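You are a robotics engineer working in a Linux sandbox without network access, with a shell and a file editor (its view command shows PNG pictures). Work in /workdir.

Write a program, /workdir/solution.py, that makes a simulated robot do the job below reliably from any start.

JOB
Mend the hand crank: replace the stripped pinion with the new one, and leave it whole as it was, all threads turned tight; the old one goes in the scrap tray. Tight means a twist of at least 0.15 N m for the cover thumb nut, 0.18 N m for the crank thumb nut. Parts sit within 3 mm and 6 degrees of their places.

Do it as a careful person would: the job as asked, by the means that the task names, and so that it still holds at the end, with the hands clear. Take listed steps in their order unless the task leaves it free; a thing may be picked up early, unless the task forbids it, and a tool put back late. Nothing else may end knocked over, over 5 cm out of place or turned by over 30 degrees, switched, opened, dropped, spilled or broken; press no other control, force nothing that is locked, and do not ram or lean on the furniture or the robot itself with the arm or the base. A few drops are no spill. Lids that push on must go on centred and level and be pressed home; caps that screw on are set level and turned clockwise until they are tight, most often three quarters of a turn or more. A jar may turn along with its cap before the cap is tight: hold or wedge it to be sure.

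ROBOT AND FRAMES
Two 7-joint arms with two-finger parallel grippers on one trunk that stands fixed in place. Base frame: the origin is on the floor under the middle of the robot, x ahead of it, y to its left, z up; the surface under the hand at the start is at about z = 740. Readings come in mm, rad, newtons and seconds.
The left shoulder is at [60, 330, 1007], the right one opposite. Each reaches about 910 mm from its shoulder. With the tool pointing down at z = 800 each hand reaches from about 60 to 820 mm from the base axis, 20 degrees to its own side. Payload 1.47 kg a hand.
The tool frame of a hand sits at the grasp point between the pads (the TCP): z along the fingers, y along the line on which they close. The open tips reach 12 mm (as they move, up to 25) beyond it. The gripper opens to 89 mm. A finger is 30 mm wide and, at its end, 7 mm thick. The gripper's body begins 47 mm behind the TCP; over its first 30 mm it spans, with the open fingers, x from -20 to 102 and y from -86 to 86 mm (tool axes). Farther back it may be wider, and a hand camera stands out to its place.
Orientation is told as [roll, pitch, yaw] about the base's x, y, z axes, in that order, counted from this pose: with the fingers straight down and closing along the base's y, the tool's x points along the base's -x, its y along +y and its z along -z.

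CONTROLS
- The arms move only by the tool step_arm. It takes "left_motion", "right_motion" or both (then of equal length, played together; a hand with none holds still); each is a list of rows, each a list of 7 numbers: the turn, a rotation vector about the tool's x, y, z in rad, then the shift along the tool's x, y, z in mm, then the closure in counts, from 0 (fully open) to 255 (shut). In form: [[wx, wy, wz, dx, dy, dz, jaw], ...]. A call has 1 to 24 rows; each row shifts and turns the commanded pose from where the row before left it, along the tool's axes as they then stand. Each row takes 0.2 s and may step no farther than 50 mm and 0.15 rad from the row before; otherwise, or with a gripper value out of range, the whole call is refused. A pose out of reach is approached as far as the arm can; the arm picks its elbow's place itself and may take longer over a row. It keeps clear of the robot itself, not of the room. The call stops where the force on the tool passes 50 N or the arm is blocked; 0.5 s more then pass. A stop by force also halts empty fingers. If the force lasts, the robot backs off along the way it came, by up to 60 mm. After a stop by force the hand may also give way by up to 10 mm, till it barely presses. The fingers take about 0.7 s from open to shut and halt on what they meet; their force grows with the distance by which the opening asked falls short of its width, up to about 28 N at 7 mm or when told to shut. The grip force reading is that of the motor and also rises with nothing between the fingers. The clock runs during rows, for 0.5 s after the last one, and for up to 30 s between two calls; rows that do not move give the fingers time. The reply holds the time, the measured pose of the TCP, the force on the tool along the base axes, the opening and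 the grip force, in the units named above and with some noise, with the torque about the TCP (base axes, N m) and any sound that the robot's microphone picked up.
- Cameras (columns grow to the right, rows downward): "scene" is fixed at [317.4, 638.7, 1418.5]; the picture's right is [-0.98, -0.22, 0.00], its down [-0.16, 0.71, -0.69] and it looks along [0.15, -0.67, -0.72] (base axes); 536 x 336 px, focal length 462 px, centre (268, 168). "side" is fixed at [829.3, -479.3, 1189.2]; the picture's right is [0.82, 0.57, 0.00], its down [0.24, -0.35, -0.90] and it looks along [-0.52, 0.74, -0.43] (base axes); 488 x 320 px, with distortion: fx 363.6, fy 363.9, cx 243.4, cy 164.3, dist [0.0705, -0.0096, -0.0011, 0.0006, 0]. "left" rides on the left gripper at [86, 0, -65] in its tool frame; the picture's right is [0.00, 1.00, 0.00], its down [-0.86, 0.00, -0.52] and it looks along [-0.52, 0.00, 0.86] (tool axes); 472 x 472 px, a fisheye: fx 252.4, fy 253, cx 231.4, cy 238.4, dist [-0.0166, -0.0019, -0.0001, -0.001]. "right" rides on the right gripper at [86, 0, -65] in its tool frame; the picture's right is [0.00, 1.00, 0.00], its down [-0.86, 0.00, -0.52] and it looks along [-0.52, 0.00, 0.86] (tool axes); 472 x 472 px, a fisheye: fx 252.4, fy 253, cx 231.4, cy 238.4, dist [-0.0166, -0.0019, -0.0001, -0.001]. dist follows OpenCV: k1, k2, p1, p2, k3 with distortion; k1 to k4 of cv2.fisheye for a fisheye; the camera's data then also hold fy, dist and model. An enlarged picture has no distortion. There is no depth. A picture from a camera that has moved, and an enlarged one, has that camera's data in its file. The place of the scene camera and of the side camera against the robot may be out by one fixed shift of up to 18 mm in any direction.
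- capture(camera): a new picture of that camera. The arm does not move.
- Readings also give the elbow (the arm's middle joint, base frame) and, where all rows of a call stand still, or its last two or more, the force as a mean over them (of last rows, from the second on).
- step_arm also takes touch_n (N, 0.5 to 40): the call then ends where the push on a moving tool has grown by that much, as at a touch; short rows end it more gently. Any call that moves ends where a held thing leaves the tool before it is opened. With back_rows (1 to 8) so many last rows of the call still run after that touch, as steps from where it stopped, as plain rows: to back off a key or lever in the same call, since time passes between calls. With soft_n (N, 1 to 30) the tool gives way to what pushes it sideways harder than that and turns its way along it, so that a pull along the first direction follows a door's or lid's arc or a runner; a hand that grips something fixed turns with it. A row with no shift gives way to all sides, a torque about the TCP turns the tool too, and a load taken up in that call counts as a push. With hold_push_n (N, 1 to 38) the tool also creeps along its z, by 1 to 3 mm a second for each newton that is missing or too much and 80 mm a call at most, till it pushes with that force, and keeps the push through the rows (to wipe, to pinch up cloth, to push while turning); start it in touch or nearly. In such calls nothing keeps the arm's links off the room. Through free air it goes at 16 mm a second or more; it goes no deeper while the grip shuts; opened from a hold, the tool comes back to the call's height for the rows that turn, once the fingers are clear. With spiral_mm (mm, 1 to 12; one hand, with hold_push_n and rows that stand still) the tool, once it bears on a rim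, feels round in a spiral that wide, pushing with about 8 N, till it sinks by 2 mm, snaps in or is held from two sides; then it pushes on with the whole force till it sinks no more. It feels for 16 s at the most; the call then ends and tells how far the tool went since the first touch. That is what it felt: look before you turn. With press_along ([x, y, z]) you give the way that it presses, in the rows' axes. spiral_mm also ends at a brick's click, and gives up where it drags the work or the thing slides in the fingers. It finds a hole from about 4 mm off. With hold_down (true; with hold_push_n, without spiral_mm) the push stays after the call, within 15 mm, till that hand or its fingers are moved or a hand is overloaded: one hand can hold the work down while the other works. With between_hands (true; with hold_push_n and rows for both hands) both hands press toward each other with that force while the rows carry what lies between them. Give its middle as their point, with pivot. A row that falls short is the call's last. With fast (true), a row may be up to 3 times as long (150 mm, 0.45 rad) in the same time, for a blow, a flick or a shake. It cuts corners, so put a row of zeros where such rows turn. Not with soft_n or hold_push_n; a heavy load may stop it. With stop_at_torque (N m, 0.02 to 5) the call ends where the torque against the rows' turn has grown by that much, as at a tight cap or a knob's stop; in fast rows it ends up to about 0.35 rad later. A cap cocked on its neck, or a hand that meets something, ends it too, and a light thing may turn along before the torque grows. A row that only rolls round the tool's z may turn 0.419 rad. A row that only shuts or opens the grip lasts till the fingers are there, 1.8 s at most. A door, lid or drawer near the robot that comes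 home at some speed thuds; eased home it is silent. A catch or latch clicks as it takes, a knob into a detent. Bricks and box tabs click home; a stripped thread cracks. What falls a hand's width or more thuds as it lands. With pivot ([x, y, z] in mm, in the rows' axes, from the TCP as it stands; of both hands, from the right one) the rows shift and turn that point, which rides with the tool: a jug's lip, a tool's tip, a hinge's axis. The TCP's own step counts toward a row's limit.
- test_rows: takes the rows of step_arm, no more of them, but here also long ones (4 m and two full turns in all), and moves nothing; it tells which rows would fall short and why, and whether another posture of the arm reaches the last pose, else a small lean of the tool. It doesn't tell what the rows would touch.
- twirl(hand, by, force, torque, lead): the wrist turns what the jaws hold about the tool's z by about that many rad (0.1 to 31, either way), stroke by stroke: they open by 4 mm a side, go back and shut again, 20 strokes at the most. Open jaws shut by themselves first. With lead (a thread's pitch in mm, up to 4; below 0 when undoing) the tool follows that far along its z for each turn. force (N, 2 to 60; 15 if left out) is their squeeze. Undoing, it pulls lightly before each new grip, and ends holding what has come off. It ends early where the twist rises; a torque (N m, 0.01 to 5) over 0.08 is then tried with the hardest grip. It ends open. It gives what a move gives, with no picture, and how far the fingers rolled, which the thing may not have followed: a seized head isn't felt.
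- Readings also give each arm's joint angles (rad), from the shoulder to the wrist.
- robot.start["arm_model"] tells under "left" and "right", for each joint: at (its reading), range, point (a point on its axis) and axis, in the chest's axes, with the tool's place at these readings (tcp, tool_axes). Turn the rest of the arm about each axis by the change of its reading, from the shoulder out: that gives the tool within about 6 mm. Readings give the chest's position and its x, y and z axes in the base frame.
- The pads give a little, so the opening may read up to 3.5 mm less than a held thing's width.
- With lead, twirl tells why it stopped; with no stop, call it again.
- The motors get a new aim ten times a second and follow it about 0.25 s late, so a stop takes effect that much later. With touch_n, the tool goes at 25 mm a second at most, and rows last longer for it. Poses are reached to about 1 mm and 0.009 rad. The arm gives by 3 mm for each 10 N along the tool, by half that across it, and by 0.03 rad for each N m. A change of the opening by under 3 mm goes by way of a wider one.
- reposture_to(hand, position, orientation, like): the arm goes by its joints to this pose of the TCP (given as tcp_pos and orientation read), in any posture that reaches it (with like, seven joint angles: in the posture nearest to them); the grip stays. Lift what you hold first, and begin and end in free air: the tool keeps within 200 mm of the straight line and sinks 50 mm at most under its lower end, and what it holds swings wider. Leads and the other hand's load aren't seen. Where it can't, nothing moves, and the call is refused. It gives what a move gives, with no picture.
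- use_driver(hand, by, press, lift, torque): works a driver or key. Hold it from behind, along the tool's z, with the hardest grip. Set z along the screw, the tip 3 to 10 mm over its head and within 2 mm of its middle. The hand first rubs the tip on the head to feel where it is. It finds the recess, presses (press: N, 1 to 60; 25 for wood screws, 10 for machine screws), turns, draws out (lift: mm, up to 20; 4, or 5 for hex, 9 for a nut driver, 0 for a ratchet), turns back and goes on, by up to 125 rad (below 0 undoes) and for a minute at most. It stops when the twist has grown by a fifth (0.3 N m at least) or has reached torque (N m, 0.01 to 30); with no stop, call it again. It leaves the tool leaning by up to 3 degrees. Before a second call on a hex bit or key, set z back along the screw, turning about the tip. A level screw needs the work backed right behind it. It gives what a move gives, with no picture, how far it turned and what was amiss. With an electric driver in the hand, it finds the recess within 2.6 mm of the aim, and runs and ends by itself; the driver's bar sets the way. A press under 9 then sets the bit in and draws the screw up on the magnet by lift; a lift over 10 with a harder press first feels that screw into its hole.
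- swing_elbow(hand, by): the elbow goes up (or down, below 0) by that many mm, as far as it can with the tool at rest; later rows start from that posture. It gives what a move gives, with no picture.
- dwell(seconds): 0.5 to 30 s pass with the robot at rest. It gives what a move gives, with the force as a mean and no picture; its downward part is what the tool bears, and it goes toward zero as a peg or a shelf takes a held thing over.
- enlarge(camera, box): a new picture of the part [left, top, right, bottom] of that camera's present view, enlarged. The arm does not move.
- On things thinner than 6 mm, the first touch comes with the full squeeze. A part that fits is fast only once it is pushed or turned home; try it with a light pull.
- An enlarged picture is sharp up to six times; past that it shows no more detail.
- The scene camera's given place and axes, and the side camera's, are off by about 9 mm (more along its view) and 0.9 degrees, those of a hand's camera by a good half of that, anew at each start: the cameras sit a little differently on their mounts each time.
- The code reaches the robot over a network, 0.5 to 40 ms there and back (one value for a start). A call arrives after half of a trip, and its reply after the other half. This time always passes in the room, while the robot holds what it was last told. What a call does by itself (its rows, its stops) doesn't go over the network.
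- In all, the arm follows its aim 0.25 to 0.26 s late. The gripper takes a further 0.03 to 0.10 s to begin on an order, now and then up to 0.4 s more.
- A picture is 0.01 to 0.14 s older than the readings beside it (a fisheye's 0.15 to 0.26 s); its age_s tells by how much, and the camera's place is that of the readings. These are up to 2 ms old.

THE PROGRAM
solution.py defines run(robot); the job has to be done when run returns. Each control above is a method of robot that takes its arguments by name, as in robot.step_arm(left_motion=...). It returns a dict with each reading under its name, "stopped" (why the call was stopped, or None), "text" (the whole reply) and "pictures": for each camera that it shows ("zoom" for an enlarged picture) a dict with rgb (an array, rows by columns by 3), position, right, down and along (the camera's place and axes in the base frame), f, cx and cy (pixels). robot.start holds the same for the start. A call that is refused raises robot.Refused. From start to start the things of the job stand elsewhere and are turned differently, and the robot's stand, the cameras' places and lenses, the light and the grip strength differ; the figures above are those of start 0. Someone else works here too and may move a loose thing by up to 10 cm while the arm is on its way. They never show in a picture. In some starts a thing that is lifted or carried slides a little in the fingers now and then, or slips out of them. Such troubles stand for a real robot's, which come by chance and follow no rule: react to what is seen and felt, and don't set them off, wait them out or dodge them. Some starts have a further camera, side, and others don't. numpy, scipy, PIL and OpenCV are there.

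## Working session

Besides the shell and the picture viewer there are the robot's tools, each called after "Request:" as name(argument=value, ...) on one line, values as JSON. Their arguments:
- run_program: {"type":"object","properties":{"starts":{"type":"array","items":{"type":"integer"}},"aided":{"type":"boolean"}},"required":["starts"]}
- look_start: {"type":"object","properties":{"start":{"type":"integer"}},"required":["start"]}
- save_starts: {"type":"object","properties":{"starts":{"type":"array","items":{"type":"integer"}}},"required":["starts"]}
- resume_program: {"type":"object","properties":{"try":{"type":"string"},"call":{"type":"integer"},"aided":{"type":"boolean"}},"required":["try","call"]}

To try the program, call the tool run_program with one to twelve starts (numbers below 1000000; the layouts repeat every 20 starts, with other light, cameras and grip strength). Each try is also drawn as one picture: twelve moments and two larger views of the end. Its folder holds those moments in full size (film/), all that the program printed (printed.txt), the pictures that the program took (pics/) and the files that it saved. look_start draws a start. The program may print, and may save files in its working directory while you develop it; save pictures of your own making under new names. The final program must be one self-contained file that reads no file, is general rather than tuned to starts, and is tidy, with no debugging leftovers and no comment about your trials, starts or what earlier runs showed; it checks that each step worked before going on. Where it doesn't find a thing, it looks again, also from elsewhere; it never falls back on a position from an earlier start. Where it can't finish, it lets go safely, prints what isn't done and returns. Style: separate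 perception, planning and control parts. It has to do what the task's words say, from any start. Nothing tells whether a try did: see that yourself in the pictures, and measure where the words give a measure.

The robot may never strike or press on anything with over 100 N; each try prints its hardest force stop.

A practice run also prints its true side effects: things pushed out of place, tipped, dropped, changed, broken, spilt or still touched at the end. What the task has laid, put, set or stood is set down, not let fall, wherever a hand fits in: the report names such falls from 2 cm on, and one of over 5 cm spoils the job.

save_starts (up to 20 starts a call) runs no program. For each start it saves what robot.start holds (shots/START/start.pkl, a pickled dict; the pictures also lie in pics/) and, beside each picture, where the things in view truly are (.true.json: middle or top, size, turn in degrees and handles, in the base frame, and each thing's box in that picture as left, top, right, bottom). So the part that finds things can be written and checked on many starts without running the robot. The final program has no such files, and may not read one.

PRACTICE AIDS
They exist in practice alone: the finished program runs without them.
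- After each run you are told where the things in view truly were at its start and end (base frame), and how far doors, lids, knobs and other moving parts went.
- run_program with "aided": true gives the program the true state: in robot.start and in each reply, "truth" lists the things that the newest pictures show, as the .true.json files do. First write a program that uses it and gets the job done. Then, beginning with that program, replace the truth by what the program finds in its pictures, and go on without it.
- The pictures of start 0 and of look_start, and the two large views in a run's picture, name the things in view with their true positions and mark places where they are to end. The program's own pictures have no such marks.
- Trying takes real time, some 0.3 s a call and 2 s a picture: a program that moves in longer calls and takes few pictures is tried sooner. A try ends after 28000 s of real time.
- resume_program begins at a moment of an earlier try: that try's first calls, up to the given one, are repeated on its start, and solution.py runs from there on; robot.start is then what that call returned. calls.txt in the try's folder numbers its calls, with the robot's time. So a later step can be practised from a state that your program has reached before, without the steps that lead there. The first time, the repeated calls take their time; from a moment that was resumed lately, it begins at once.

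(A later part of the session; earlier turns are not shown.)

```bash
cd /workdir && ls runs/035_start228; tail -40 runs/035_start228/log.txt | cut -c1-220; cat hooks.py
```

```text
calls.txt
ck0.pkl
ck1.pkl
ck2.pkl
ck3.pkl
ck4.pkl
ck5.pkl
ck6.pkl
film
film.png
log.txt
printed.txt
solution.py
tumbled.pkl
views.pkl
1075.3 #629   > reach_for stripped pinion -0.91
1075.3 #629    > find stripped pinion -1.05
1077.1 #630     . r6  [389.7, 78.5, 849.7] [0.01 0.   2.1 ] F [0.2, 0.1, 0.2] T 0.01 w 88.7 j [ 0.3  0.   0.3 -0.4]  
1077.8 #631     . r1  [389.5, 78.1, 840.4] [-0.   -0.    2.09] F [-0.4, 0.0, 1.2] T 0.0 w 88.7 j [ 0.3  0.   0.3 -0.4]  
1078.9 #633     < fit_lying v123 STRIPPED_PINION (420.0 25.4 751.9 | 0.0 0.0 39.7) 12 0.20 = [(419.1 26.0 751.9 | 0.0 0.0 38.3) 0.86]
1080.2 #634    . r1  [389.9, 78.2, 840.9] [-0.    0.    2.09] F [-1.0, 0.3, 0.1] T 0.0 w 34.5 j [ 0.3  0.   0.3 -0.4]  
1081.3 #635    . r3  [421.8, 20.1, 817.7] [ 0.   -0.    2.07] F [0.6, -0.1, -0.2] T 0.0 w 34.5 j [ 0.4  0.3  0.3 -0.3]  
1082.0 #636    . r1  [421.3, 20.6, 807.1] [0.   0.   2.07] F [0.2, -0.2, 0.4] T -0.01 w 34.5 j [ 0.4  0.3  0.3 -0.3]  
1083.5 #637    . r3 touch=4.0 [421.7, 21.9, 792.4] [0.   0.   2.06] F [-0.3, 0.5, 0.2] T -0.02 w 34.5 j [ 0.4  0.3  0.3 -0.3] STOP stopped in row 3 (left hand): the force on the tool changed by as much as was asked; the 
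1084.9 #638    . r4 touch=10 [421.0, 21.7, 816.7] [0.   0.   2.07] F [1.0, 1.1, -0.5] T 0.02 w 34.5 j [ 0.4  0.3  0.3 -0.3]  
1084.9 #638    > find stripped pinion -1.08
1085.7 #639     . r1  [421.1, 22.2, 824.8] [0.   0.   2.07] F [0.3, -1.1, 0.3] T 0.01 w 34.5 j [ 0.4  0.2  0.3 -0.3]  
1086.8 #640     . r3  [391.4, 80.0, 840.7] [0.   0.   2.07] F [0.0, 0.7, -1.4] T 0.01 w 34.5 j [ 0.3  0.   0.3 -0.4]  
1087.8 #642     < fit_lying v124 STRIPPED_PINION (419.1 26.0 751.9 | 0.0 0.0 38.3) 12 0.20 = [(419.0 25.8 751.9 | 0.0 0.0 38.2) 0.84]
1089.0 #643    . r3  [421.7, 21.0, 817.8] [ 0.   -0.    2.06] F [0.6, 0.0, 0.7] T -0.01 w 34.5 j [ 0.4  0.3  0.3 -0.3]  
1089.8 #644    . r1  [421.0, 21.9, 806.3] [0.   0.   2.06] F [-0.3, -0.7, 0.2] T 0.01 w 34.5 j [ 0.4  0.3  0.3 -0.3]  
1091.2 #645    . r3 touch=4.0 [420.8, 21.8, 792.4] [0.   0.   2.06] F [0.3, 0.5, 1.6] T 0.02 w 34.5 j [ 0.4  0.3  0.3 -0.3] STOP stopped in row 3 (left hand): the force on the tool changed by as much as was asked; the co
1092.7 #646    . r4 touch=10 [421.2, 21.9, 815.7] [0.   0.   2.06] F [0.2, -0.5, -0.1] T -0.01 w 34.5 j [ 0.4  0.3  0.3 -0.3]  
1092.7 #646    > find stripped pinion -1.08
1093.5 #647     . r1  [420.9, 21.7, 825.0] [0.   0.   2.06] F [0.5, 0.3, 0.3] T 0.02 w 34.5 j [ 0.4  0.2  0.3 -0.3]  
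1094.6 #648     . r3  [390.4, 79.1, 841.3] [0.   0.   2.06] F [-0.1, -0.5, 0.6] T -0.01 w 34.5 j [ 0.3  0.   0.3 -0.4]  
1095.6 #650     < fit_lying v125 STRIPPED_PINION (419.0 25.8 751.9 | 0.0 0.0 38.2) 12 0.20 = [(419.0 25.9 751.9 | 0.0 0.0 38.2) 0.87]
1096.9 #651    . r3  [421.7, 21.1, 818.4] [ 0.   -0.    2.06] F [0.0, -0.2, 0.1] T 0.0 w 34.5 j [ 0.4  0.3  0.3 -0.3]  
1097.6 #652    . r1  [421.7, 21.2, 806.8] [ 0.   -0.    2.07] F [0.0, -0.6, -1.1] T 0.0 w 34.5 j [ 0.4  0.3  0.3 -0.3]  
1099.0 #653    . r3 touch=4.0 [421.7, 21.6, 792.4] [0.   0.   2.07] F [-0.4, 0.9, 0.9] T -0.02 w 34.5 j [ 0.4  0.3  0.3 -0.3] STOP stopped in row 3 (left hand): the force on the tool changed by as much as was asked; the 
1100.5 #654    . r4 touch=10 [421.7, 21.2, 817.0] [0.   0.   2.07] F [0.1, -0.6, 0.4] T 0.0 w 34.5 j [ 0.4  0.3  0.3 -0.3]  
1100.5 #654    > find stripped pinion -1.08
1101.3 #655     . r1  [421.4, 21.8, 825.4] [0.   0.   2.07] F [0.1, -0.1, 0.3] T -0.01 w 34.5 j [ 0.4  0.2  0.3 -0.3]  
1102.4 #656     . r3  [390.4, 80.4, 841.3] [0.   0.   2.07] F [0.2, -0.2, -0.1] T 0.0 w 34.5 j [ 0.3  0.   0.3 -0.4]  
1103.4 #658     < fit_lying v126 STRIPPED_PINION (419.0 25.9 751.9 | 0.0 0.0 38.2) 12 0.20 = [(419.1 25.9 751.9 | 0.0 0.0 38.2) 0.84]
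1104.7 #659    . r3  [422.0, 21.3, 818.1] [ 0.   -0.    2.07] F [-0.6, 0.5, 0.4] T -0.02 w 34.5 j [ 0.4  0.3  0.3 -0.3]  
1105.4 #660    . r1  [421.5, 21.7, 806.8] [0.   0.   2.06] F [0.8, 0.1, 0.8] T 0.0 w 34.5 j [ 0.4  0.3  0.3 -0.3]  
1106.9 #661    . r3 touch=4.0 [421.7, 21.7, 792.5] [0.   0.   2.06] F [-0.7, 0.7, 0.1] T -0.02 w 34.5 j [ 0.4  0.3  0.3 -0.3] STOP stopped in row 3 (left hand): the force on the tool changed by as much as was asked; the 
1108.3 #662    . r4 touch=10 [421.8, 22.2, 816.2] [0.   0.   2.06] F [0.1, 0.2, -1.1] T 0.02 w 34.5 j [ 0.4  0.3  0.3 -0.3]  
1108.3 #662    !! reach_for Failure the fingers don't get round the stripped pinion in scrap/take/reach_for
1108.3 #662 > give_up 
1109.3 #663  . r1  [421.8, 22.2, 816.2] [0.   0.   2.06] F [0.5, 0.3, 0.2] T 0.03 w 44.9 j [ 0.4  0.3  0.3 -0.3]  
1110.7 #664  . r4 touch=10 [422.0, 22.1, 840.2] [0.   0.   2.06] F [-0.3, 0.8, -0.2] T 0.02 w 44.9 j [ 0.3  0.2  0.4 -0.3]  
1111.9 #665  . r3  [420.5, 22.2, 952.0] [0.   0.   2.06] F [0.3, -1.2, 0.1] T 0.01 w 44.9 j [ 0.3  0.   0.4 -0.4]  
1111.9 #665 END cpu 304

# ---- development hooks
import pickle as _pk, time as _tm, os as _os, json as _js, traceback as _tb, sys as _sys
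CFG=_js.load(open('/workdir/cfg.json'))
np.set_printoptions(precision=2,suppress=True,linewidth=200)
_S=dict(calls=0,t=0,depth=0,views=0,truth={},stack=[])
def log(*a):
    with open('log.txt','a') as f:f.write('%6.1f #%d '%(_S['t'],_S['calls'])+' '*_S['depth']+' '.join(str(x) for x in a)+'\n')
def P(p):
    if p is None:return 'None'
    e=np.degrees(Rotation.from_matrix(p[:3,:3]).as_euler('xyz'))
    return '(%.1f %.1f %.1f | %.1f %.1f %.1f)'%(*p[:3,3],*e)
def _fmt(x):
    if isinstance(x,np.ndarray) and x.shape==(4,4):return P(x)
    if isinstance(x,Part):return x.name
    if isinstance(x,Shape):return [k for k,v in globals().items() if v is x][0]
    if isinstance(x,(float,np.floating)):return '%.2f'%x
    if isinstance(x,(tuple,list)):return '['+' '.join(_fmt(y) for y in x[:5])+']'
    if isinstance(x,View):return 'v%d'%x.id
    if isinstance(x,(Edges,Mover,Job,Hand,Bench,Chart,Solid)) or callable(x):return ''
    if isinstance(x,np.ndarray) and x.size>6:return ''
    return str(x)[:100]
class _Proxy:
    def __init__(s,r):s._r=r;s.start=r.start;s.Refused=r.Refused
    def __getattr__(s,name):
        f=getattr(s._r,name)
        def g(**k):
            _S['calls']+=1
            try:r=f(**k)
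            except s.Refused as e:log('REFUSED',name,str(e)[:300]);raise
            _S['t']=r.get('time_s',_S['t'])
            for t in r.get('truth') or []:_S['truth'][t['name']]=t
            _S['last_truth']=r.get('truth') or _S.get('last_truth')
            if name not in('capture','enlarge','dwell','test_rows'):
                h=k.get('hand') or ('left' if 'left_motion' in k else 'right');m=k.get(h+'_motion')
                o=' '.join('%s=%s'%(a[:5],b) for a,b in k.items() if 'motion' not in a and a not in('hand','like','position','orientation') and b)
                snd=[l for l in r['text'].split('\n') if (':' not in l[:24] or l.startswith(('sound','heard','micro'))) and 'joints allow' not in l and 'stopped' not in l]
                log('.',name if not m else 'r%d'%len(m),o,r[h+'_tcp_pos'],np.round(r[h+'_orientation'],2),'F',r[h+'_ft_force'],'T',r[h+'_wrist_torque'][2],'w',r[h+'_grip_width'],'j',np.round(np.array(r[h+'_joint angles'])[[0,1,2,6]],1),('STOP '+r['stopped']) if r['stopped'] else '',' '.join(snd)[:300])
            return r
        return g
def _trace(owner,name,before=True):
    f=owner[name] if isinstance(owner,dict) else getattr(owner,name)
    def g(*a,**k):
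        args=' '.join(x for x in map(_fmt,a) if x)
        if before:log('>',name,args)
        _S['depth']+=1;_S['stack'].append(name+(':'+a[1].name if len(a)>1 and isinstance(a[1],Part) else ''))
        try:r=f(*a,**k)
        except Failure as e:
            if not hasattr(e,'told'):log('!!',name,type(e).__name__,e,'in','/'.join(x.split(':')[0] for x in _S['stack']));e.told=1
            raise
        finally:_S['depth']-=1;_S['stack'].pop()
        if r is not None and not(name=='refine' and _S['stack'] and _S['stack'][-1].startswith('fit_')):log('<',name,'' if before else args[:70],'=',_fmt(r))
        return r
    if isinstance(owner,dict):owner[name]=g
    else:setattr(owner,name,g)
for _c in(Mover,Scout,Fitter):
  for _n,_f in list(vars(_c).items()):
    if callable(_f) and not _n.startswith('_') and _n not in('see','chart','retreat','travel','pass_over','rise','keep_posture','strays','sight','look_into'):_trace(_c,_n,_n not in('check_hold','grip_nut','turn_back','let_go','measure_seat'))
_ft0=find_tumbled
def find_tumbled(views,colour,shape,h,others):
    nm=_S['stack'][-1].split(':')[1];ts=[t for v in views[::-1] for t in v.truth or [] if t['name']==nm]
    with open('tumbled.pkl','ab') as f:_pk.dump(dict(ids=[v.id for v in views],part=nm,place=h.place,reach=h.reach,rise=h.rise,likely=h.likely,others=[([k for k,v in globals().items() if k.isupper() and(v is s or getattr(v,'solid',0) is s and isinstance(v,Shape))][0],p) for s,p in others]),f)
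    r=_ft0(views,colour,shape,h,others);e=''
    if ts and r[0] is not None:
        m=apply(r[0],shape.solid.middle);t=min(ts,key=lambda t:np.linalg.norm(m-t['centre']));e='err %.0f tilt %.0f/%s z%.0f'%(np.linalg.norm(m-t['centre']),np.degrees(tilt_of(r[0])),t.get('tilt'),t['centre'][2]-h.place[2])
    log('< find_tumbled v%d'%views[0].id,_fmt(shape),h.place[:2].round(0),'H%.0f'%h.rise,'m=%.2f'%r[1],e,'=',_fmt(r[0]));return r
for _n in('refine','fit_gripped','fit_lying','calibrate'):_trace(globals(),_n,False)
for _n in('parking','free_turn','scrapping'):_trace(Bench,_n,False)
_view0=Eye._view
def _view(s,pic):
    v=_view0(s,pic);_S['views']+=1;v.id=_S['views'];v.truth=_S.get('last_truth');w=_S['job'].fitter;b=w.bench
    d=dict(pic);d['rgb']=cv2.imencode('.jpg',np.asarray(pic['rgb']),[1,97,cv2.IMWRITE_JPEG_SAMPLING_FACTOR,cv2.IMWRITE_JPEG_SAMPLING_FACTOR_444])[1]
    with open('views.pkl','ab') as f:_pk.dump(dict(id=v.id,picture=d,mount=s.mount,hand=v.hand,opening=v.opening,stack=list(_S['stack']),step=_S.get('step'),body=b.body,tray=b.tray,floor=b.floor,hold=w.hold,part=w.part and w.part.name,loose=[p.loose for p in b.parts],held=[p.held for p in b.parts],truth=_S.get('last_truth'),colour=b.colour,low=b.low,high=b.high,clutter=b.clutter),f)
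    return v
Eye._view=_view
def _state(job):
    b=job.bench;w=job.fitter
    return dict(bench={k:v for k,v in vars(b).items() if not isinstance(v,(Part,list))},parts=[{k:v for k,v in vars(p).items() if k!='shape'} for p in b.parts],
        hand={k:v for k,v in vars(w.hand).items() if k not in('robot','reply')},reply={k:v for k,v in w.hand.reply.items() if k!='pictures'},eye={k:v for k,v in vars(w.eye).items() if k not in('robot','hand')},calls=_S['calls'],views=_S['views'])
_steps0=Job.steps
def _steps(job):
    _S['job']=job;out=[]
    for i,(n,f) in enumerate(_steps0(job)):
        def g(i=i,n=n,f=f):
            _S['step']=i;log('=====',i,n,'cpu %.0f'%_tm.process_time());_pk.dump(_state(job),open('ck%d.pkl'%i,'wb'));f()
        out.append((n,g))
    if CFG.get('exp'):
        def e():
            _S['step']=99;exec(open('/workdir/'+CFG['exp']).read(),dict(globals(),job=job))
        return out[_S.get('first',0):CFG.get('last',0)]+[('exp',e)]
    return out[_S.get('first',0):CFG.get('last',99)]
Job.steps=_steps
_init0=Job.__init__
def _init(job,robot):
    ck=None
    if 'left' not in robot.start.get('pictures',{}) or robot.start.get('time_s',1)>0:
        for d,i in CFG.get('resume',[]):
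            c=_pk.load(open('/workdir/runs/%s/ck%d.pkl'%(d,i),'rb'))
            if _os.getcwd().endswith('_'+d.split('_')[1]):ck=c;_S['first']=i
        robot.start=dict(ck['reply'],pictures={'left':ck['eye']['lens']})
    _init0(job,robot)
    if ck:
        w=job.fitter;vars(job.bench).update(ck['bench']);_S['calls']=ck['calls'];_S['views']=ck['views']
        for p,d in zip(job.bench.parts,ck['parts']):vars(p).update(d)
        vars(w.hand).update(ck['hand']);vars(w.eye).update(ck['eye'])
Job.__init__=_init
if CFG.get('chaos'):
    _rng=np.random.default_rng(int(_os.getcwd().split('start')[-1])+CFG.get('seed',0)) if 'start' in _os.getcwd() else None
    _po0=Mover.pass_over;_follow0=Hand.follow;_done=set()
    def _po(w,goal):
        if w.part and _S['step'] not in _done and _S['t']<CFG.get('until',1e9):
            _done.add(_S['step'])
            if int(_os.getcwd().split('start')[-1]) in CFG.get('edge',[]):
                if w.part.shape.small and _S['step'] in(1,4,6,7):
                    b=w.bench;h=w.hand;p=np.array([b.high[0]+_rng.uniform(14,24),np.clip(b.body[1,3]+_rng.uniform(-60,60),120,330),b.floor+_rng.uniform(28,45)])
                    g=pitched(p,azimuth(p)-2.65,_rng.choice([0,.3,.55]));g=frame(p-apply(g@w.hold,[0,0,28]))@g;_po0(w,g);h.feel(g,step=8.)
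                    log('CHAOS drop',w.part.name,'edge',P(h.pose@w.hold));h.set_opening(h.opening+12);w.retreat(40);h.move(frame([-80,0,80])@h.aim);raise Lost('chaos')
            elif _rng.random()<CFG['chaos']:_S['drop']=1
        return _po0(w,goal)
    def _follow(h,way):
        if _S.get('drop') and h.load_width and distance(way[0][:3,3],way[-1][:3,3])>30:
            _S['drop']=0;w=_S['job'].fitter;k=_rng.integers(0,len(way)-1);poses=[h.aim,*way[1:]][:k+4]
            steps=[np.linalg.inv(a)@b for a,b in zip(poses,poses[1:])]
            rows=[[*(np.r_[Rotation.from_matrix(s[:3,:3]).as_rotvec(),s[:3,3]]*h.TO_TOOL).round(7).tolist(),255. if i<k else closure(h.opening+10)] for i,s in enumerate(steps)]
            log('CHAOS drop',w.part.name,'row %d/%d'%(k,len(way)-1),P(poses[k]@w.hold));h.load_width=None;h.jaw=rows[-1][-1]
            for f in range(0,len(rows),24):h.call('step_arm',left_motion=rows[f:f+24])
            h.sync();raise Lost('chaos')
        return _follow0(h,way)
    Mover.pass_over=_po;Hand.follow=_follow
_run0=run
def run(robot):
    try:_run0(_Proxy(robot))
    except Exception:log('CRASH',_tb.format_exc());print(_tb.format_exc()[-600:])
    log('END cpu %.0f'%_tm.process_time())
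```

```bash
cd /workdir && cat src/p1_head.py src/p2_model.py
```

```text
"""Mend the hand crank: take it apart, swap the pinion and put it together again.

Lengths are in mm and angles in rad. A pose is a 4 x 4 matrix in the base frame.
"""
from contextlib import suppress
from dataclasses import dataclass, field, replace
from functools import partial, reduce
from itertools import chain, islice, product
from operator import itemgetter

import cv2
import numpy as np
from numpy.lib.stride_tricks import sliding_window_view
from scipy.ndimage import binary_erosion, maximum_filter1d
from scipy.optimize import least_squares
from scipy.spatial import cKDTree
from scipy.spatial.transform import Rotation


class Failure(Exception):
    """A step could not be done."""


# ================================================================ geometry

def wrap(angle, period=2 * np.pi):
    return (angle + period / 2) % period - period / 2


def heading(angle):
    return np.array([np.cos(angle), np.sin(angle), 0.0])


def frame(position, axes=np.eye(3)):
    pose = np.eye(4)
    pose[:3, :3], pose[:3, 3] = axes, position
    return pose


def upright(position, yaw=0.0):
    return frame(position, Rotation.from_euler("z", yaw).as_matrix())


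def pitched(position, yaw, pitch):
    return frame(position, Rotation.from_euler("yz", [pitch, yaw]).as_matrix())


def twist(motion):
    """The pose made of a shift (first three numbers) and a rotation vector."""
    return frame(motion[:3], Rotation.from_rotvec(motion[3:]).as_matrix())


def apply(pose, points):
    return np.asarray(points, float) @ pose[:3, :3].T + pose[:3, 3]


def yaw_of(pose):
    return np.arctan2(pose[1, 0], pose[0, 0])


def levelled(pose):
    return upright(pose[:3, 3], yaw_of(pose))


def raised(pose, by):
    return frame([0, 0, by]) @ pose


def tilt_of(pose):
    return np.arccos(np.clip(pose[2, 2], -1, 1))


def at_height(point, z):
    return np.array([point[0], point[1], z], float)


def distance(a, b):
    """The distance between two points, seen from above."""
    return float(np.hypot(a[0] - b[0], a[1] - b[1]))


# ================================================================ the things

OPENINGS = (0, 18.5, 26, 36.9, 54, 88.7)


def closure(opening):
    return float(np.interp(opening, OPENINGS, (255, 200, 180, 150, 100, 0)))


def tip_reach(opening):
    """How far the fingertips reach beyond the TCP."""
    return float(np.interp(opening, OPENINGS, (24.3, 25.4, 25.1, 24.5, 22.2, 12.5)))


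@dataclass
class Edges:
    """Points along a thing's edges. Those with a wall are seen only from the side that it faces."""
    points: np.ndarray
    tangents: np.ndarray
    walls: np.ndarray
    lines: np.ndarray
    weights: np.ndarray

    def __add__(self, other):
        return Edges(*(np.concatenate(pair) for pair in zip(vars(self).values(), vars(other).values())))

    def where(self, test):
        keep = test(*self.points.T)
        return Edges(*(values[keep] for values in vars(self).values()))

    def moved(self, pose):
        axes = pose[:3, :3].T
        return Edges(apply(pose, self.points), self.tangents @ axes, self.walls @ axes, self.lines, self.weights)

    def paired(self):
        """These edges and their mirror image across the x axis."""
        return self + self.moved(np.diag([1.0, -1, 1, 1]))

    def facing(self, pose, eye):
        sight = apply(np.linalg.inv(pose), eye) - self.points
        sight /= np.linalg.norm(sight, axis=1, keepdims=True)
        return ~self.walls.any(axis=1) | ((self.walls * sight).sum(axis=1) > 0.1)


def trace(corners, z, spacing=2.0, wall=False, line=False, weight=1.0):
    """Edges along a chain of corners at height z; with wall, they are seen only from its right."""
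    corners = np.asarray(corners, float)
    lengths = np.r_[0, np.cumsum(np.linalg.norm(np.diff(corners, axis=0), axis=1))]
    count = max(round(lengths[-1] / spacing), 1)
    places = (np.arange(count) + 0.5) * lengths[-1] / count

    def at(s):
        return np.column_stack([np.interp(s, lengths, c) for c in corners.T] + [np.full(count, float(z))])

    tangents = at(places + 0.01) - at(places - 0.01)
    tangents /= np.linalg.norm(tangents, axis=1, keepdims=True)
    return Edges(at(places), tangents, wall * np.cross(tangents, [0, 0, 1]), np.full(count, line),
                 np.full(count, weight))


def arc(radius, x=0.0, y=0.0, first=0.0, last=360.0):
    angles = np.radians(np.linspace(first, last, 121))
    return np.column_stack([x + radius * np.cos(angles), y + radius * np.sin(angles)])


def box(x0, x1, y0, y1):
    return np.array([[x0, y0], [x1, y0], [x1, y1], [x0, y1], [x0, y0]], float)


def circle(radius, z, x=0.0, y=0.0, **kind):
    return trace(arc(radius, x, y), z, min(0.3 * radius, 1.5), **kind)


def casing(inset=0.0):
    """The outline that the cover and the casting under it share, without the ears."""
    corners = np.vstack([arc(18.9 - inset, 48, 0, -61.4, 61.4), arc(41.9 - inset, 0, 0, 61.4, 298.6)])
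    return np.vstack([corners, corners[:1]])


EAR = np.vstack([[50.4, 23.5], arc(8.5, 46, 41, -13.7, 166.3), [35.1, 32.3]])


def casing_edges(z):
    return trace(casing(), z).where(lambda x, y, _: (x < 30) | (x > 52)) + trace(EAR, z).paired()


def pinion_edges():
    corners = [[10.65, -1.16], [13.3, -0.6], [13.3, 0.6], [10.65, 1.16], [10.4, 2.55]]
    tooth = reduce(Edges.__add__, (trace(corners[k:k + 2], 12, 3.0) for k in range(4)))
    teeth = reduce(Edges.__add__, (tooth.moved(upright([0, 0, 0], k * np.pi / 9)) for k in range(18)))
    return teeth + circle(7, 16) + circle(4, 16) + circle(8.05, 15.1, wall=True)


def nut_edges(radius, bore):
    return (circle(radius - 0.87, 14) + circle(bore, 14, weight=2.0)
            + circle(radius, 12.8, wall=True) + circle(radius, 4.8, wall=True))


class Solid:
    """A thing made of upright slabs, less some hollows; each is an outline and two heights. Marks are lines on it."""

    def __init__(self, slabs, hollows=(), marks=()):
        corners = np.vstack([outline for outline, _, _ in slabs])
        self.low = np.floor(np.r_[corners.min(axis=0), 0]) - 2
        high = np.r_[corners.max(axis=0), max(top for _, _, top in slabs)] + 3
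        filled = np.zeros((high - self.low).astype(int)[::-1], np.uint8)
        for fill, (outline, bottom, top) in [(1, slab) for slab in slabs] + [(0, hollow) for hollow in hollows]:
            for layer in filled[bottom + 2:top + 2]:
                cv2.fillPoly(layer, [np.round((outline - self.low[:2] - 0.5) * 16).astype(np.int32)], fill, shift=4)
        self.core = binary_erosion(filled).T
        rims = [self._rim(outline, z, side) for outline, *heights in (*slabs, *hollows)
                for z, side in zip(heights, (-1, 1))]
        self.rims = reduce(Edges.__add__, (*rims, *marks))
        self.sides = np.concatenate([self._side(outline, z) for outline, bottom, top in slabs
                                     for z in range(bottom + 1, top, 2)], axis=1)
        inside, surface = (np.argwhere(cells) + self.low + 0.5 for cells in (self.core, (filled.T > 0) & ~self.core))
        self.inner = inside[np.random.default_rng(0).choice(len(inside), 256)]
        self.skin = np.vstack([surface[np.unique(surface // 5, axis=0, return_index=True)[1]], self.rims.points[::2]])
        self.middle = (self.skin.min(axis=0) + self.skin.max(axis=0)) / 2
        self.radius, self.top = np.hypot(*self.skin[:, :2].T).max(), self.skin[:, 2].max()
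        self.extent = np.linalg.norm(self.skin - self.middle, axis=1).max()

    def _rim(self, outline, z, side):
        rim = trace(outline, z, wall=True)
        sharp = ~self.contains(rim.points - 3.5 * rim.walls + [0, 0, 2 * side])
        return replace(rim, walls=0 * rim.walls).where(lambda *_: sharp)

    @staticmethod
    def _side(outline, z):
        """Points round an outline, with the ways that the wall faces before and after each."""
        ring = trace(outline, z, wall=True)
        return (ring.points + np.roll(ring.points, 1, axis=0)) / 2, np.roll(ring.walls, 1, axis=0), ring.walls

    def foot(self, pose):
        """The point under the middle of the solid at that pose, as low as its lowest."""
        return at_height(apply(pose, self.middle), apply(pose, self.skin)[:, 2].min())

    def contains(self, points):
        cells = np.clip(points - self.low, 0, np.array(self.core.shape) - 1).astype(int)
        return self.core[cells[..., 0], cells[..., 1], cells[..., 2]]

    def hides(self, points, eye):
        sight = eye - points
        sight /= np.linalg.norm(sight, axis=1, keepdims=True)
        return self.contains(points + np.geomspace(1, 100, 28)[:, None, None] * sight).any(axis=0)

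    def contour(self, eye):
        """The rims and the outline that an eye at this point sees."""
        before, after = ((eye - self.sides[0]) * self.sides[1:]).sum(axis=-1) > 0
        points = self.sides[0][before != after]
        ones = np.ones(len(points))
        edges = self.rims + Edges(points, np.outer(ones, [0, 0, 1]), 0 * points, ones < 0, ones)
        return edges.where(lambda *_: ~self.hides(edges.points, eye))


def nut_solid(radius, collar, bore):
    return Solid([(arc(radius), 5, 13), (arc(radius - 0.9), 4, 14), (arc(collar), 0, 4)], [(arc(bore), 0, 14)])


def ears(bottom, top):
    return [(np.vstack([EAR, EAR[:1]]), bottom, top), (np.vstack([EAR, EAR[:1]])[::-1] * [1, -1], bottom, top)]


def across(centre, width, step=180.0, first=0.0):
    """Level grips through a point of a part, every so many degrees: their frames (closing along y) and width."""
    return [(upright(centre, np.radians(angle)), width) for angle in np.arange(first, first + 360, step)]


@dataclass(eq=False)
class Shape:
    """A kind of part. Its origin is at the foot of its bore, and x points from the axle to the pinion."""
    edges: Edges  # the exact ones, seen from above
    solid: Solid
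    grips: list  # for taking it however it lies
    grip: np.ndarray  # the hand's pose for working with it
    width: float  # between the fingers, in that grip
    period: float  # the turn after which it fits again, 0 if it is round
    entry: float  # how far over its seat it begins to slide on
    lead: float = 0.0  # of its thread
    torque: float = 0.0  # at which it is tight
    stance: np.ndarray = field(default_factory=lambda: np.eye(4))  # how it rests on the mat
    hue: tuple = (0.24, 0.18)  # less the mat's; grey unless given
    whole: float = 1.0  # the share of its outline that is not worn away

    @property
    def small(self):
        return self.solid.radius < 20


STUDS = (upright([46, 41, 0]), upright([46, -41, 0]))
THREAD_TURNS = 6
BRASS, BROWN = (0.38, -0.38), (0.67, -0.08)

CRANK_NUT = Shape(nut_edges(13.2, 4.27), nut_solid(13.2, 7.6, 4.3), across([0, 0, 9], 26.7, 15),
                  grip=upright([0, 0, 28]), width=26.7, period=0, entry=12, lead=1.25, torque=0.18, hue=BRASS)
COVER_NUT = Shape(nut_edges(12.21, 3.28), nut_solid(12.2, 6.8, 3.3), across([0, 0, 9], 24.7, 15),
                  grip=upright([0, 0, 28]), width=24.7, period=0, entry=11, lead=1.0, torque=0.15)
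PINION = Shape(pinion_edges(), Solid([(arc(12.6), 0, 12), (arc(8), 12, 16)], [(arc(4), 0, 16)]),
               across([0, 0, 6], 23.8, 15),
               grip=upright([5, 0, 28]), width=23.8, period=np.pi / 9, entry=16, hue=BRASS)
STRIPPED_PINION = replace(PINION, hue=BROWN, whole=0.85)
GOLD_LINE = trace(casing(5.45), 23.3, line=True, weight=2.0)
COVER = Shape(GOLD_LINE + casing_edges(23) + circle(3.5, 23, 46, 41).paired() + circle(10.75, 34),
              Solid([(casing(), 0, 23), (arc(17), 23, 34), *ears(19, 23)],
                    [(casing(3), 0, 20), (arc(10.75), 20, 34), *((arc(3.5, 46, y), 19, 23) for y in (41, -41))],
                    [GOLD_LINE]),
              across([0, 0, 29], 34.0, 15) + across([0, 0, 12], 83.8)
              + across([46, 41, 21], 17.0, first=76.3) + across([46, -41, 21], 17.0, first=-76.3),
              grip=upright([0, 0, 49.5]), width=34.0, period=2 * np.pi, entry=36)
CRANK_ARM = Shape(trace([[11, -11.9], [31.9, -11.9], [31.9, 11.9], [11, 11.9]], 16, 1.5)
                  + trace([[31.9, -10], [31.9, 10]], 5, 1.5, wall=True) + circle(12, 16) + circle(4.25, 16)
                  + trace([[-14, 9.56], [-60, 8.3]], 12).paired() + circle(8, 61.2, -71.9)
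                  + trace(arc(6.24, -71.9, 0, -80, 80), 12.8, 1.0, wall=True),
                  Solid([(arc(12.7), 1, 15), (arc(11.7), 0, 16),
                         (np.vstack([[31.7, -12.4], [31.7, 12.4], arc(11.7, 0, 0, 80, -80), [31.7, -12.4]]), 5, 16),
                         (np.vstack([[-6, -10.2], [-6, 10.2], arc(8, -72, 0, 90, 270), [-6, -10.2]]), 5, 12),
                         *((arc(np.interp(z, (10, 28, 44, 60), (6.3, 9.2, 10.7, 8)), -72), z, z + 4)
                           for z in range(12, 60, 4))],
                        [(arc(4.25), 0, 16)]),
                  across([12, 0, 9], 26.0) + across([-30, 0, 8], 19.0) + across([-72, 0, 44], 20.0, 15),
                  grip=upright([12, 0, 28]), width=26.0, period=2 * np.pi, entry=28,
                  stance=twist([0, 0, 0.8, 0, -0.075, 0]))

PLATE_EDGES = trace(box(-43.7, 83.7, -49.8, 49.8), 15.2, 3.0).where(lambda x, y, z: (x > -43) | (abs(y) > 25))
AXLE_EDGES = circle(3, 88)
STUD_EDGES = circle(2, 58, 46, 41).paired()
HUB_EDGES = circle(8.8, 60)
PIN_EDGES = circle(2.45, 42, 48) + circle(7.05, 26, 48).where(lambda x, y, z: x > 44)
GEARBOX_EDGES = casing_edges(24).where(lambda x, y, z: x > -5) + circle(30.9, 36)
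BODY = Solid([(box(-44, 84, -50, 50), 0, 16), (box(-83, -40, -15, 15), 16, 24), (casing(), 16, 24), *ears(16, 24),
              (arc(37), 26, 36), (arc(9.5), 24, 60), (arc(4), 60, 88), (arc(7, 48), 24, 26), (arc(3.5, 48), 26, 42),
              *((arc(radius, 46, y), 24, top) for radius, top in ((4.5, 43), (3, 58)) for y in (41, -41))])
TRAY = Solid([(box(-55, 55, -40, 40), 0, 22)], [(box(-52, 52, -37, 37), 4, 22)])
TRAY_SIZE = np.array([110.0, 80.0, 22.0])
TRAY_FLOOR = 4.0
MAT_THICKNESS = 12.0


@dataclass(eq=False)
class Part:
    """A part, its seat in the body's frame, and its pose where it lies loose."""
    name: str
    shape: Shape
    seat: np.ndarray
    loose: np.ndarray = None
    held: bool = False

    @property
    def seated(self):
        return self.loose is None and not self.held
```

```bash
cd /workdir && cat src/p3b_tumbled.py src/p5_hand.py
```

```text
PLAINLY_SEEN = 0.68


@dataclass
class Hideout:
    """Where a lost part may be: within reach of a place on the mat, up to some rise over it, or at a likely pose."""
    place: np.ndarray
    reach: float
    rise: float
    likely: tuple = ()

    @property
    def middle(self):
        return self.place + [0, 0, 8 + self.rise / 2]


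def evidence(view, colour, corner, levels, width, cell):
    """For each cell of a box, how well a view shows an edge in each of eight directions, and no mat, there."""
    half, layers = width // 2, []
    for level in range(levels):
        grid = level_grid(corner + np.array([half, half, level]) * cell, half, cell)
        edges = edge_field(view, grid)
        layers.append([*(-(edges * np.exp(-2j * k * np.pi / 8)).real for k in range(8)),
                       -1.0 * is_mat(*view.plan(grid), colour)])
    return (100 * np.swapaxes(layers, 0, 1)).astype(np.int8)


def leans(shape):
    """Ways in which a part can lean, each with the turns about the vertical that look different."""
    for tilt in np.radians(np.arange(0, 181, 18)):
        around = int(20 * np.sin(tilt)) + 1
        for spin in [0.0] if shape.small else np.arange(around) * 2 * np.pi / around:
            count = around if shape.small else 40
            yield Rotation.from_euler("zy", [spin, tilt]).as_matrix(), np.arange(count) * 2 * np.pi / count


def search_tumbled(views, colour, shape, hideout):
    """Rough poses of a part in a hideout, the likeliest first."""
    solid, cell, place = shape.solid, 2.0 if shape.small else 3.0, hideout.place
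    margin, span, levels = int(solid.extent / cell) + 2, int(hideout.reach / cell), int(hideout.rise / cell) + 2
    corner = place - np.array([span + margin, span + margin, 1]) * cell
    volumes = [evidence(view, colour, corner, levels + 2 * margin, 2 * (span + margin) + 1, cell) for view in views]
    windows = sliding_window_view(np.array(volumes), (levels, 2 * span + 1, 2 * span + 1), axis=(2, 3, 4))
    sights = np.array([view.camera[:3, 3] - hideout.middle for view in views])
    sources, found = np.arange(128) % len(views), []
    for axes, yaws in leans(shape):
        lean = frame(-axes @ solid.middle, axes)
        lean = raised(lean, -solid.foot(lean)[2])
        edges = solid.contour(apply(np.linalg.inv(lean), [0, 0, 300]))
        picks = np.linspace(0, len(edges.points) - 1, 96).astype(int)
        points, tangents = np.vstack([edges.points[picks], solid.inner[:32]]), edges.tangents[picks]
        for yaw in yaws:
            pose = upright([0, 0, 0], yaw) @ lean
            cells = np.maximum(np.round(apply(pose, points) / cell).astype(int) + [margin, margin, 0], 0)
            along, sight = tangents @ pose[:3, :3].T, sights[sources[:96]]
            along -= along[:, 2:] / sight[:, 2:] * sight
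            kinds = np.r_[np.round(np.arctan2(along[:, 1], along[:, 0]) * 8 / np.pi).astype(int) % 8, [8] * 32]
            score = windows[(sources, kinds, *cells.T[::-1])].sum(axis=0, dtype=np.int16)
            for _ in range(3):
                z, y, x = np.unravel_index(score.argmax(), score.shape)
                found.append((score[z, y, x], frame(corner + np.array([x + margin, y + margin, z]) * cell) @ pose))
                score[:, max(y - 3, 0):y + 4, max(x - 3, 0):x + 4] = -20000
    return [pose for _, pose in sorted(found, key=itemgetter(0), reverse=True)]


def distinct(shape, poses):
    """Those of the poses that are unlike all before them."""
    marks = shape.solid.middle + ([[0, 0, 0], [0, 0, 14]] if shape.small else 45 * np.eye(3))
    kept = np.empty((0, *marks.shape))
    for pose in poses:
        if np.all(np.linalg.norm(kept - apply(pose, marks), axis=-1).max(axis=-1) > (6 if shape.small else 12)):
            kept = np.vstack([kept, [apply(pose, marks)]])
            yield pose


def contour_among(view, solid, pose, others):
    """The contour of a solid that a view shows past some other solids, and the weight of its whole contour."""
    eye = view.camera[:3, 3]
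    edges = solid.contour(apply(np.linalg.inv(pose), eye))
    whole = edges.weights.sum()
    for other, at in others:
        local = np.linalg.inv(at)
        edges = edges.where(lambda *_: ~other.hides(apply(local @ pose, edges.points), apply(local, eye)))
    return edges, whole


def fit_tumbled(views, solid, pose, reaches, others):
    """Fit a solid's pose to some views. Gives it and the share of the solid's contour that they confirm."""
    for reach in reaches:
        contours, wholes = zip(*(contour_among(view, solid, pose, others) for view in views))
        found = [(view, match_edges(view, edges, pose, reach)) for view, edges in zip(views, contours)]
        found = [(view, matches) for view, matches in found if matches]
        if len(found) < 2:
            return pose, 0.0
        pose = adjust(found, pose, range(6), frame(apply(pose, solid.middle)), reach)
    confirmed = sum(matches.share(view, pose, 0.7) * matches.sought for view, matches in found)
    return pose, confirmed / max(sum(matches.sought for _, matches in found), 0.75 * sum(wholes))


def hue_seen(views, solid, pose, others):
    """The median hue that some views show, past some other solids, within a solid's outline."""
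    points, tones = apply(pose, solid.inner), []
    for view in views:
        shown = view.shows(points)
        for other, at in others:
            shown &= ~other.hides(*(apply(np.linalg.inv(at), p) for p in (points, view.camera[:3, 3])))
        tones.extend(view.sample(view.project(points)[None], 1.0)[0, shown])
    return np.median(hues_of(np.array(tones)), axis=0) if tones else np.zeros(2)


def find_tumbled(views, colour, shape, hideout, others):
    """The pose of a part that lies anyhow, on the ground or on other solids, and how far the views bear it out."""
    solid, ground = shape.solid, hideout.place[2]

    def overlap(pose):
        inner = apply(pose, solid.inner)
        return sum(other.contains(apply(np.linalg.inv(at), inner)).mean() for other, at in others)

    def fit(guess, reaches, screens=()):
        pose, share = fit_tumbled(views, solid, guess, reaches, screens)
        sunk = max(ground - solid.foot(pose)[2] - 1.5, 0)
        discoloured = max(np.linalg.norm(hue_seen(views, solid, pose, others) - colour - shape.hue) - 0.2, 0)
        return pose, share / shape.whole - 0.08 * sunk - 2 * overlap(pose) - 0.7 * discoloured

    def best_in(region):
        guesses = chain(region.likely, distinct(shape, search_tumbled(views, colour, shape, region)))
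        guesses = (pose for pose in guesses if overlap(pose) < 0.25)
        rough = sorted((fit(guess, (4.0, 3.0, 2.0)) for guess in islice(guesses, 40)), key=itemgetter(1))
        fine = (fit(pose, (4.0, 3.0, 2.0, 2.0, 1.2), others) for pose, _ in rough[-6:])
        return max(fine, key=itemgetter(1), default=(None, 0.0))

    best = best_in(hideout)
    if 0.4 < best[1] < 0.8:
        foot = solid.foot(best[0])
        best = max(best, best_in(Hideout(at_height(foot, max(foot[2] - 3, ground)), 6.0, 6.0)), key=itemgetter(1))
    return best


# ================================================================ control

class Lost(Failure):
    """A part is not where it should be."""


class Hand:
    """An arm and its gripper. The hand's frame has x toward the camera and z up the arm."""
    TO_TOOL = np.array([1, -1, -1, 1, -1, -1])

    def __init__(self, robot, side):
        self.robot, self.side = robot, side
        self.sense = 1 if side == "left" else -1
        self.reply = robot.start
        self.jaw = 0.0
        self.load_width = None
        self.still = True
        self.sync()

    def read(self, name):
        return self.reply[f"{self.side}_{name}"]

    @property
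    def pose(self):
        axes = Rotation.from_euler("xyz", self.read("orientation")).as_matrix()
        return frame(self.read("tcp_pos"), axes * [-1, -1, 1])

    @property
    def opening(self):
        return self.read("grip_width")

    def sync(self):
        """Take the measured pose for the commanded one."""
        self.aim, self.doubt = self.pose, np.ones(2)

    def call(self, name, **arguments):
        self.reply = getattr(self.robot, name)(**arguments)
        self.still = name == "dwell"
        if self.load_width and self.opening < self.load_width - 8:
            self.load_width = None
            self.sync()
            raise Lost("a part slipped out of the fingers")
        return self.reply["stopped"]

    def settle(self):
        if not self.still:
            self.call("dwell", seconds=0.5)

    def play(self, poses, **options):
        """Follow some poses from the first, which is the commanded one. Gives why it stopped, if it did."""
        steps = [np.linalg.inv(a) @ b for a, b in zip(poses, poses[1:])]
        motions = [np.r_[Rotation.from_matrix(step[:3, :3]).as_rotvec(), step[:3, 3]] for step in steps]
        rows = [[*(motion * self.TO_TOOL).round(7).tolist(), self.jaw] for motion in motions]
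        self.aim = poses[-1]
        for first in range(0, len(rows), 24):
            if self.call("step_arm", **{f"{self.side}_motion": rows[first:first + 24]}, **options):
                return self.reply["stopped"]
        return None

    def turn_to(self, goal):
        """The turn about the vertical to a pose that keeps the wrist within its range."""
        start, end = (azimuth(apply(pose, WRIST), self.side) for pose in (self.aim, goal))
        return wrap(yaw_of(goal) - end) - wrap(yaw_of(self.aim) - start) + wrap(end - start)

    def way_to(self, goal, step):
        turn = self.turn_to(goal)
        angle = abs(turn) + np.arccos(np.clip(goal[:3, 2] @ self.aim[:3, 2], -1, 1))
        length = np.linalg.norm(goal[:3, 3] - self.aim[:3, 3])
        return sweep(self.aim, goal, turn, int(max(length / step, angle / 0.14)) + 1)

    def follow(self, way):
        """Go along some poses through free air. Tells whether it got to the last."""
        if self.play([self.aim, *way[1:]]):
            self.sync()
            return False
        return self._track(np.linalg.norm(way[-1][:3, 3] - way[0][:3, 3]), 1.5)

    def move(self, goal):
        return np.allclose(goal, self.aim, atol=[0.02, 0.02, 0.02, 2]) or self.follow(self.way_to(goal, 40.0))

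    def feel(self, goal, force=4.0, step=4.0):
        """Go slowly to a pose, but only as far as a touch. Tells whether it got there."""
        length = np.linalg.norm(goal[:3, 3] - self.aim[:3, 3])
        if not self.play(self.way_to(goal, step), touch_n=force):
            return self._track(length, 0.15)
        if distance(self.pose[:3, 3], goal[:3, 3]) < 2:
            self.aim = raised(goal, self.pose[2, 3] - goal[2, 3])
        else:
            self.sync()
        return False

    def _track(self, length, noise):
        """Improve the estimate of the commanded pose by a reading, which scatters round it."""
        shift = self.pose[:3, 3] - self.aim[:3, 3]
        lean = Rotation.from_matrix(self.pose[:3, :3] @ self.aim[:3, :3].T).as_rotvec()
        if np.linalg.norm(shift) > 8 or np.linalg.norm(lean) > 0.04:
            self.sync()
            return False
        self.doubt += [0.02 + (0.003 * length) ** 2, 0.03]
        gain = self.doubt / (self.doubt + [noise, 1.0])
        self.doubt *= 1 - gain
        self.aim = frame(self.aim[:3, 3] + gain[0] * shift,
                         Rotation.from_rotvec(gain[1] * lean).as_matrix() @ self.aim[:3, :3])
        return True

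    def set_opening(self, opening):
        self.load_width = None
        if closure(opening) != self.jaw:
            self.jaw = closure(opening)
            self.play([self.aim, self.aim])

    def grip(self, width):
        """Shut the fingers. Tells whether they hold something of that width."""
        self.set_opening(0)
        if abs(self.opening - width) < 3:
            self.load_width = self.opening
        return self.load_width is not None

    def roll(self, angle, lead=0.0, axis=None, step=0.415, **options):
        """Turn anticlockwise about an upright axis, by default the hand's, following a thread of that lead."""
        count = int(abs(angle) / step) + 1
        pivot = self.aim if axis is None else frame(axis)
        turn = upright([0, 0, lead * angle / count / (2 * np.pi)], angle / count)
        poses = [pivot @ np.linalg.matrix_power(turn, k) @ np.linalg.inv(pivot) @ self.aim for k in range(count + 1)]
        stopped = self.play(poses, fast=bool(lead) and step > 0.15, **options)
        if stopped:
            self.sync()
        return stopped

    def reposture(self, goal):
        """Go to a pose in the posture with the elbow over the line from the shoulder to the hand."""
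        bearing = float(azimuth(goal[:3, 3], self.side))
        wrist = float(wrap(yaw_of(goal) - bearing))
        angles = Rotation.from_matrix(goal[:3, :3] * [-1, -1, 1]).as_euler("xyz")
        with suppress(self.robot.Refused):
            self.call("reposture_to", hand=self.side, position=goal[:3, 3].tolist(), orientation=angles.tolist(),
                      like=[-self.sense * bearing, 0.3, 0.0, 1.7, 0.0, 1.3, self.sense * wrist])
        self.sync()


class Eye:
    """The camera on a hand."""

    def __init__(self, hand):
        self.robot, self.hand = hand.robot, hand
        self.lens = hand.robot.start["pictures"][hand.side]
        self.place = np.linalg.inv(hand.pose) @ camera_pose(self.lens)
        self.mount = np.eye(4)

    def shift(self, rise):
        """Take the camera to sit so much farther up the arm."""
        self.mount = np.linalg.inv(self.place) @ raised(self.place @ self.mount, rise)

    def wide(self):
        self.hand.settle()
        return self._view(self.robot.capture(camera=self.hand.side)["pictures"][self.hand.side])

    def close(self, points, margin):
        """An enlarged view of those points that are in sight, with a margin round them."""
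        self.hand.settle()
        camera = self.hand.pose @ self.place @ self.mount
        size = np.array(np.shape(self.lens["rgb"])[1::-1])
        pixels = project(self.lens, camera, points)
        shown = np.linalg.norm(pixels - size / 2, axis=1) < 0.42 * size[0]
        shown &= ~behind_hand(self.hand.pose, self.hand.opening, camera[:3, 3], points)
        if not shown.any():
            return self.wide()
        margin *= self.lens["f"] / np.linalg.norm(points[shown] - camera[:3, 3], axis=1).mean()
        low, high = pixels[shown].min(axis=0) - margin, pixels[shown].max(axis=0) + margin
        half = np.clip((high - low) / 2, 40, size / 2)
        middle = np.clip((low + high) / 2, half, size - half)
        corners = np.r_[middle - half, middle + half].round().astype(int).tolist()
        return self._view(self.robot.enlarge(camera=self.hand.side, box=corners)["pictures"]["zoom"])

    def _view(self, picture):
        return View(picture, self.mount, self.hand.pose, self.hand.opening)
```

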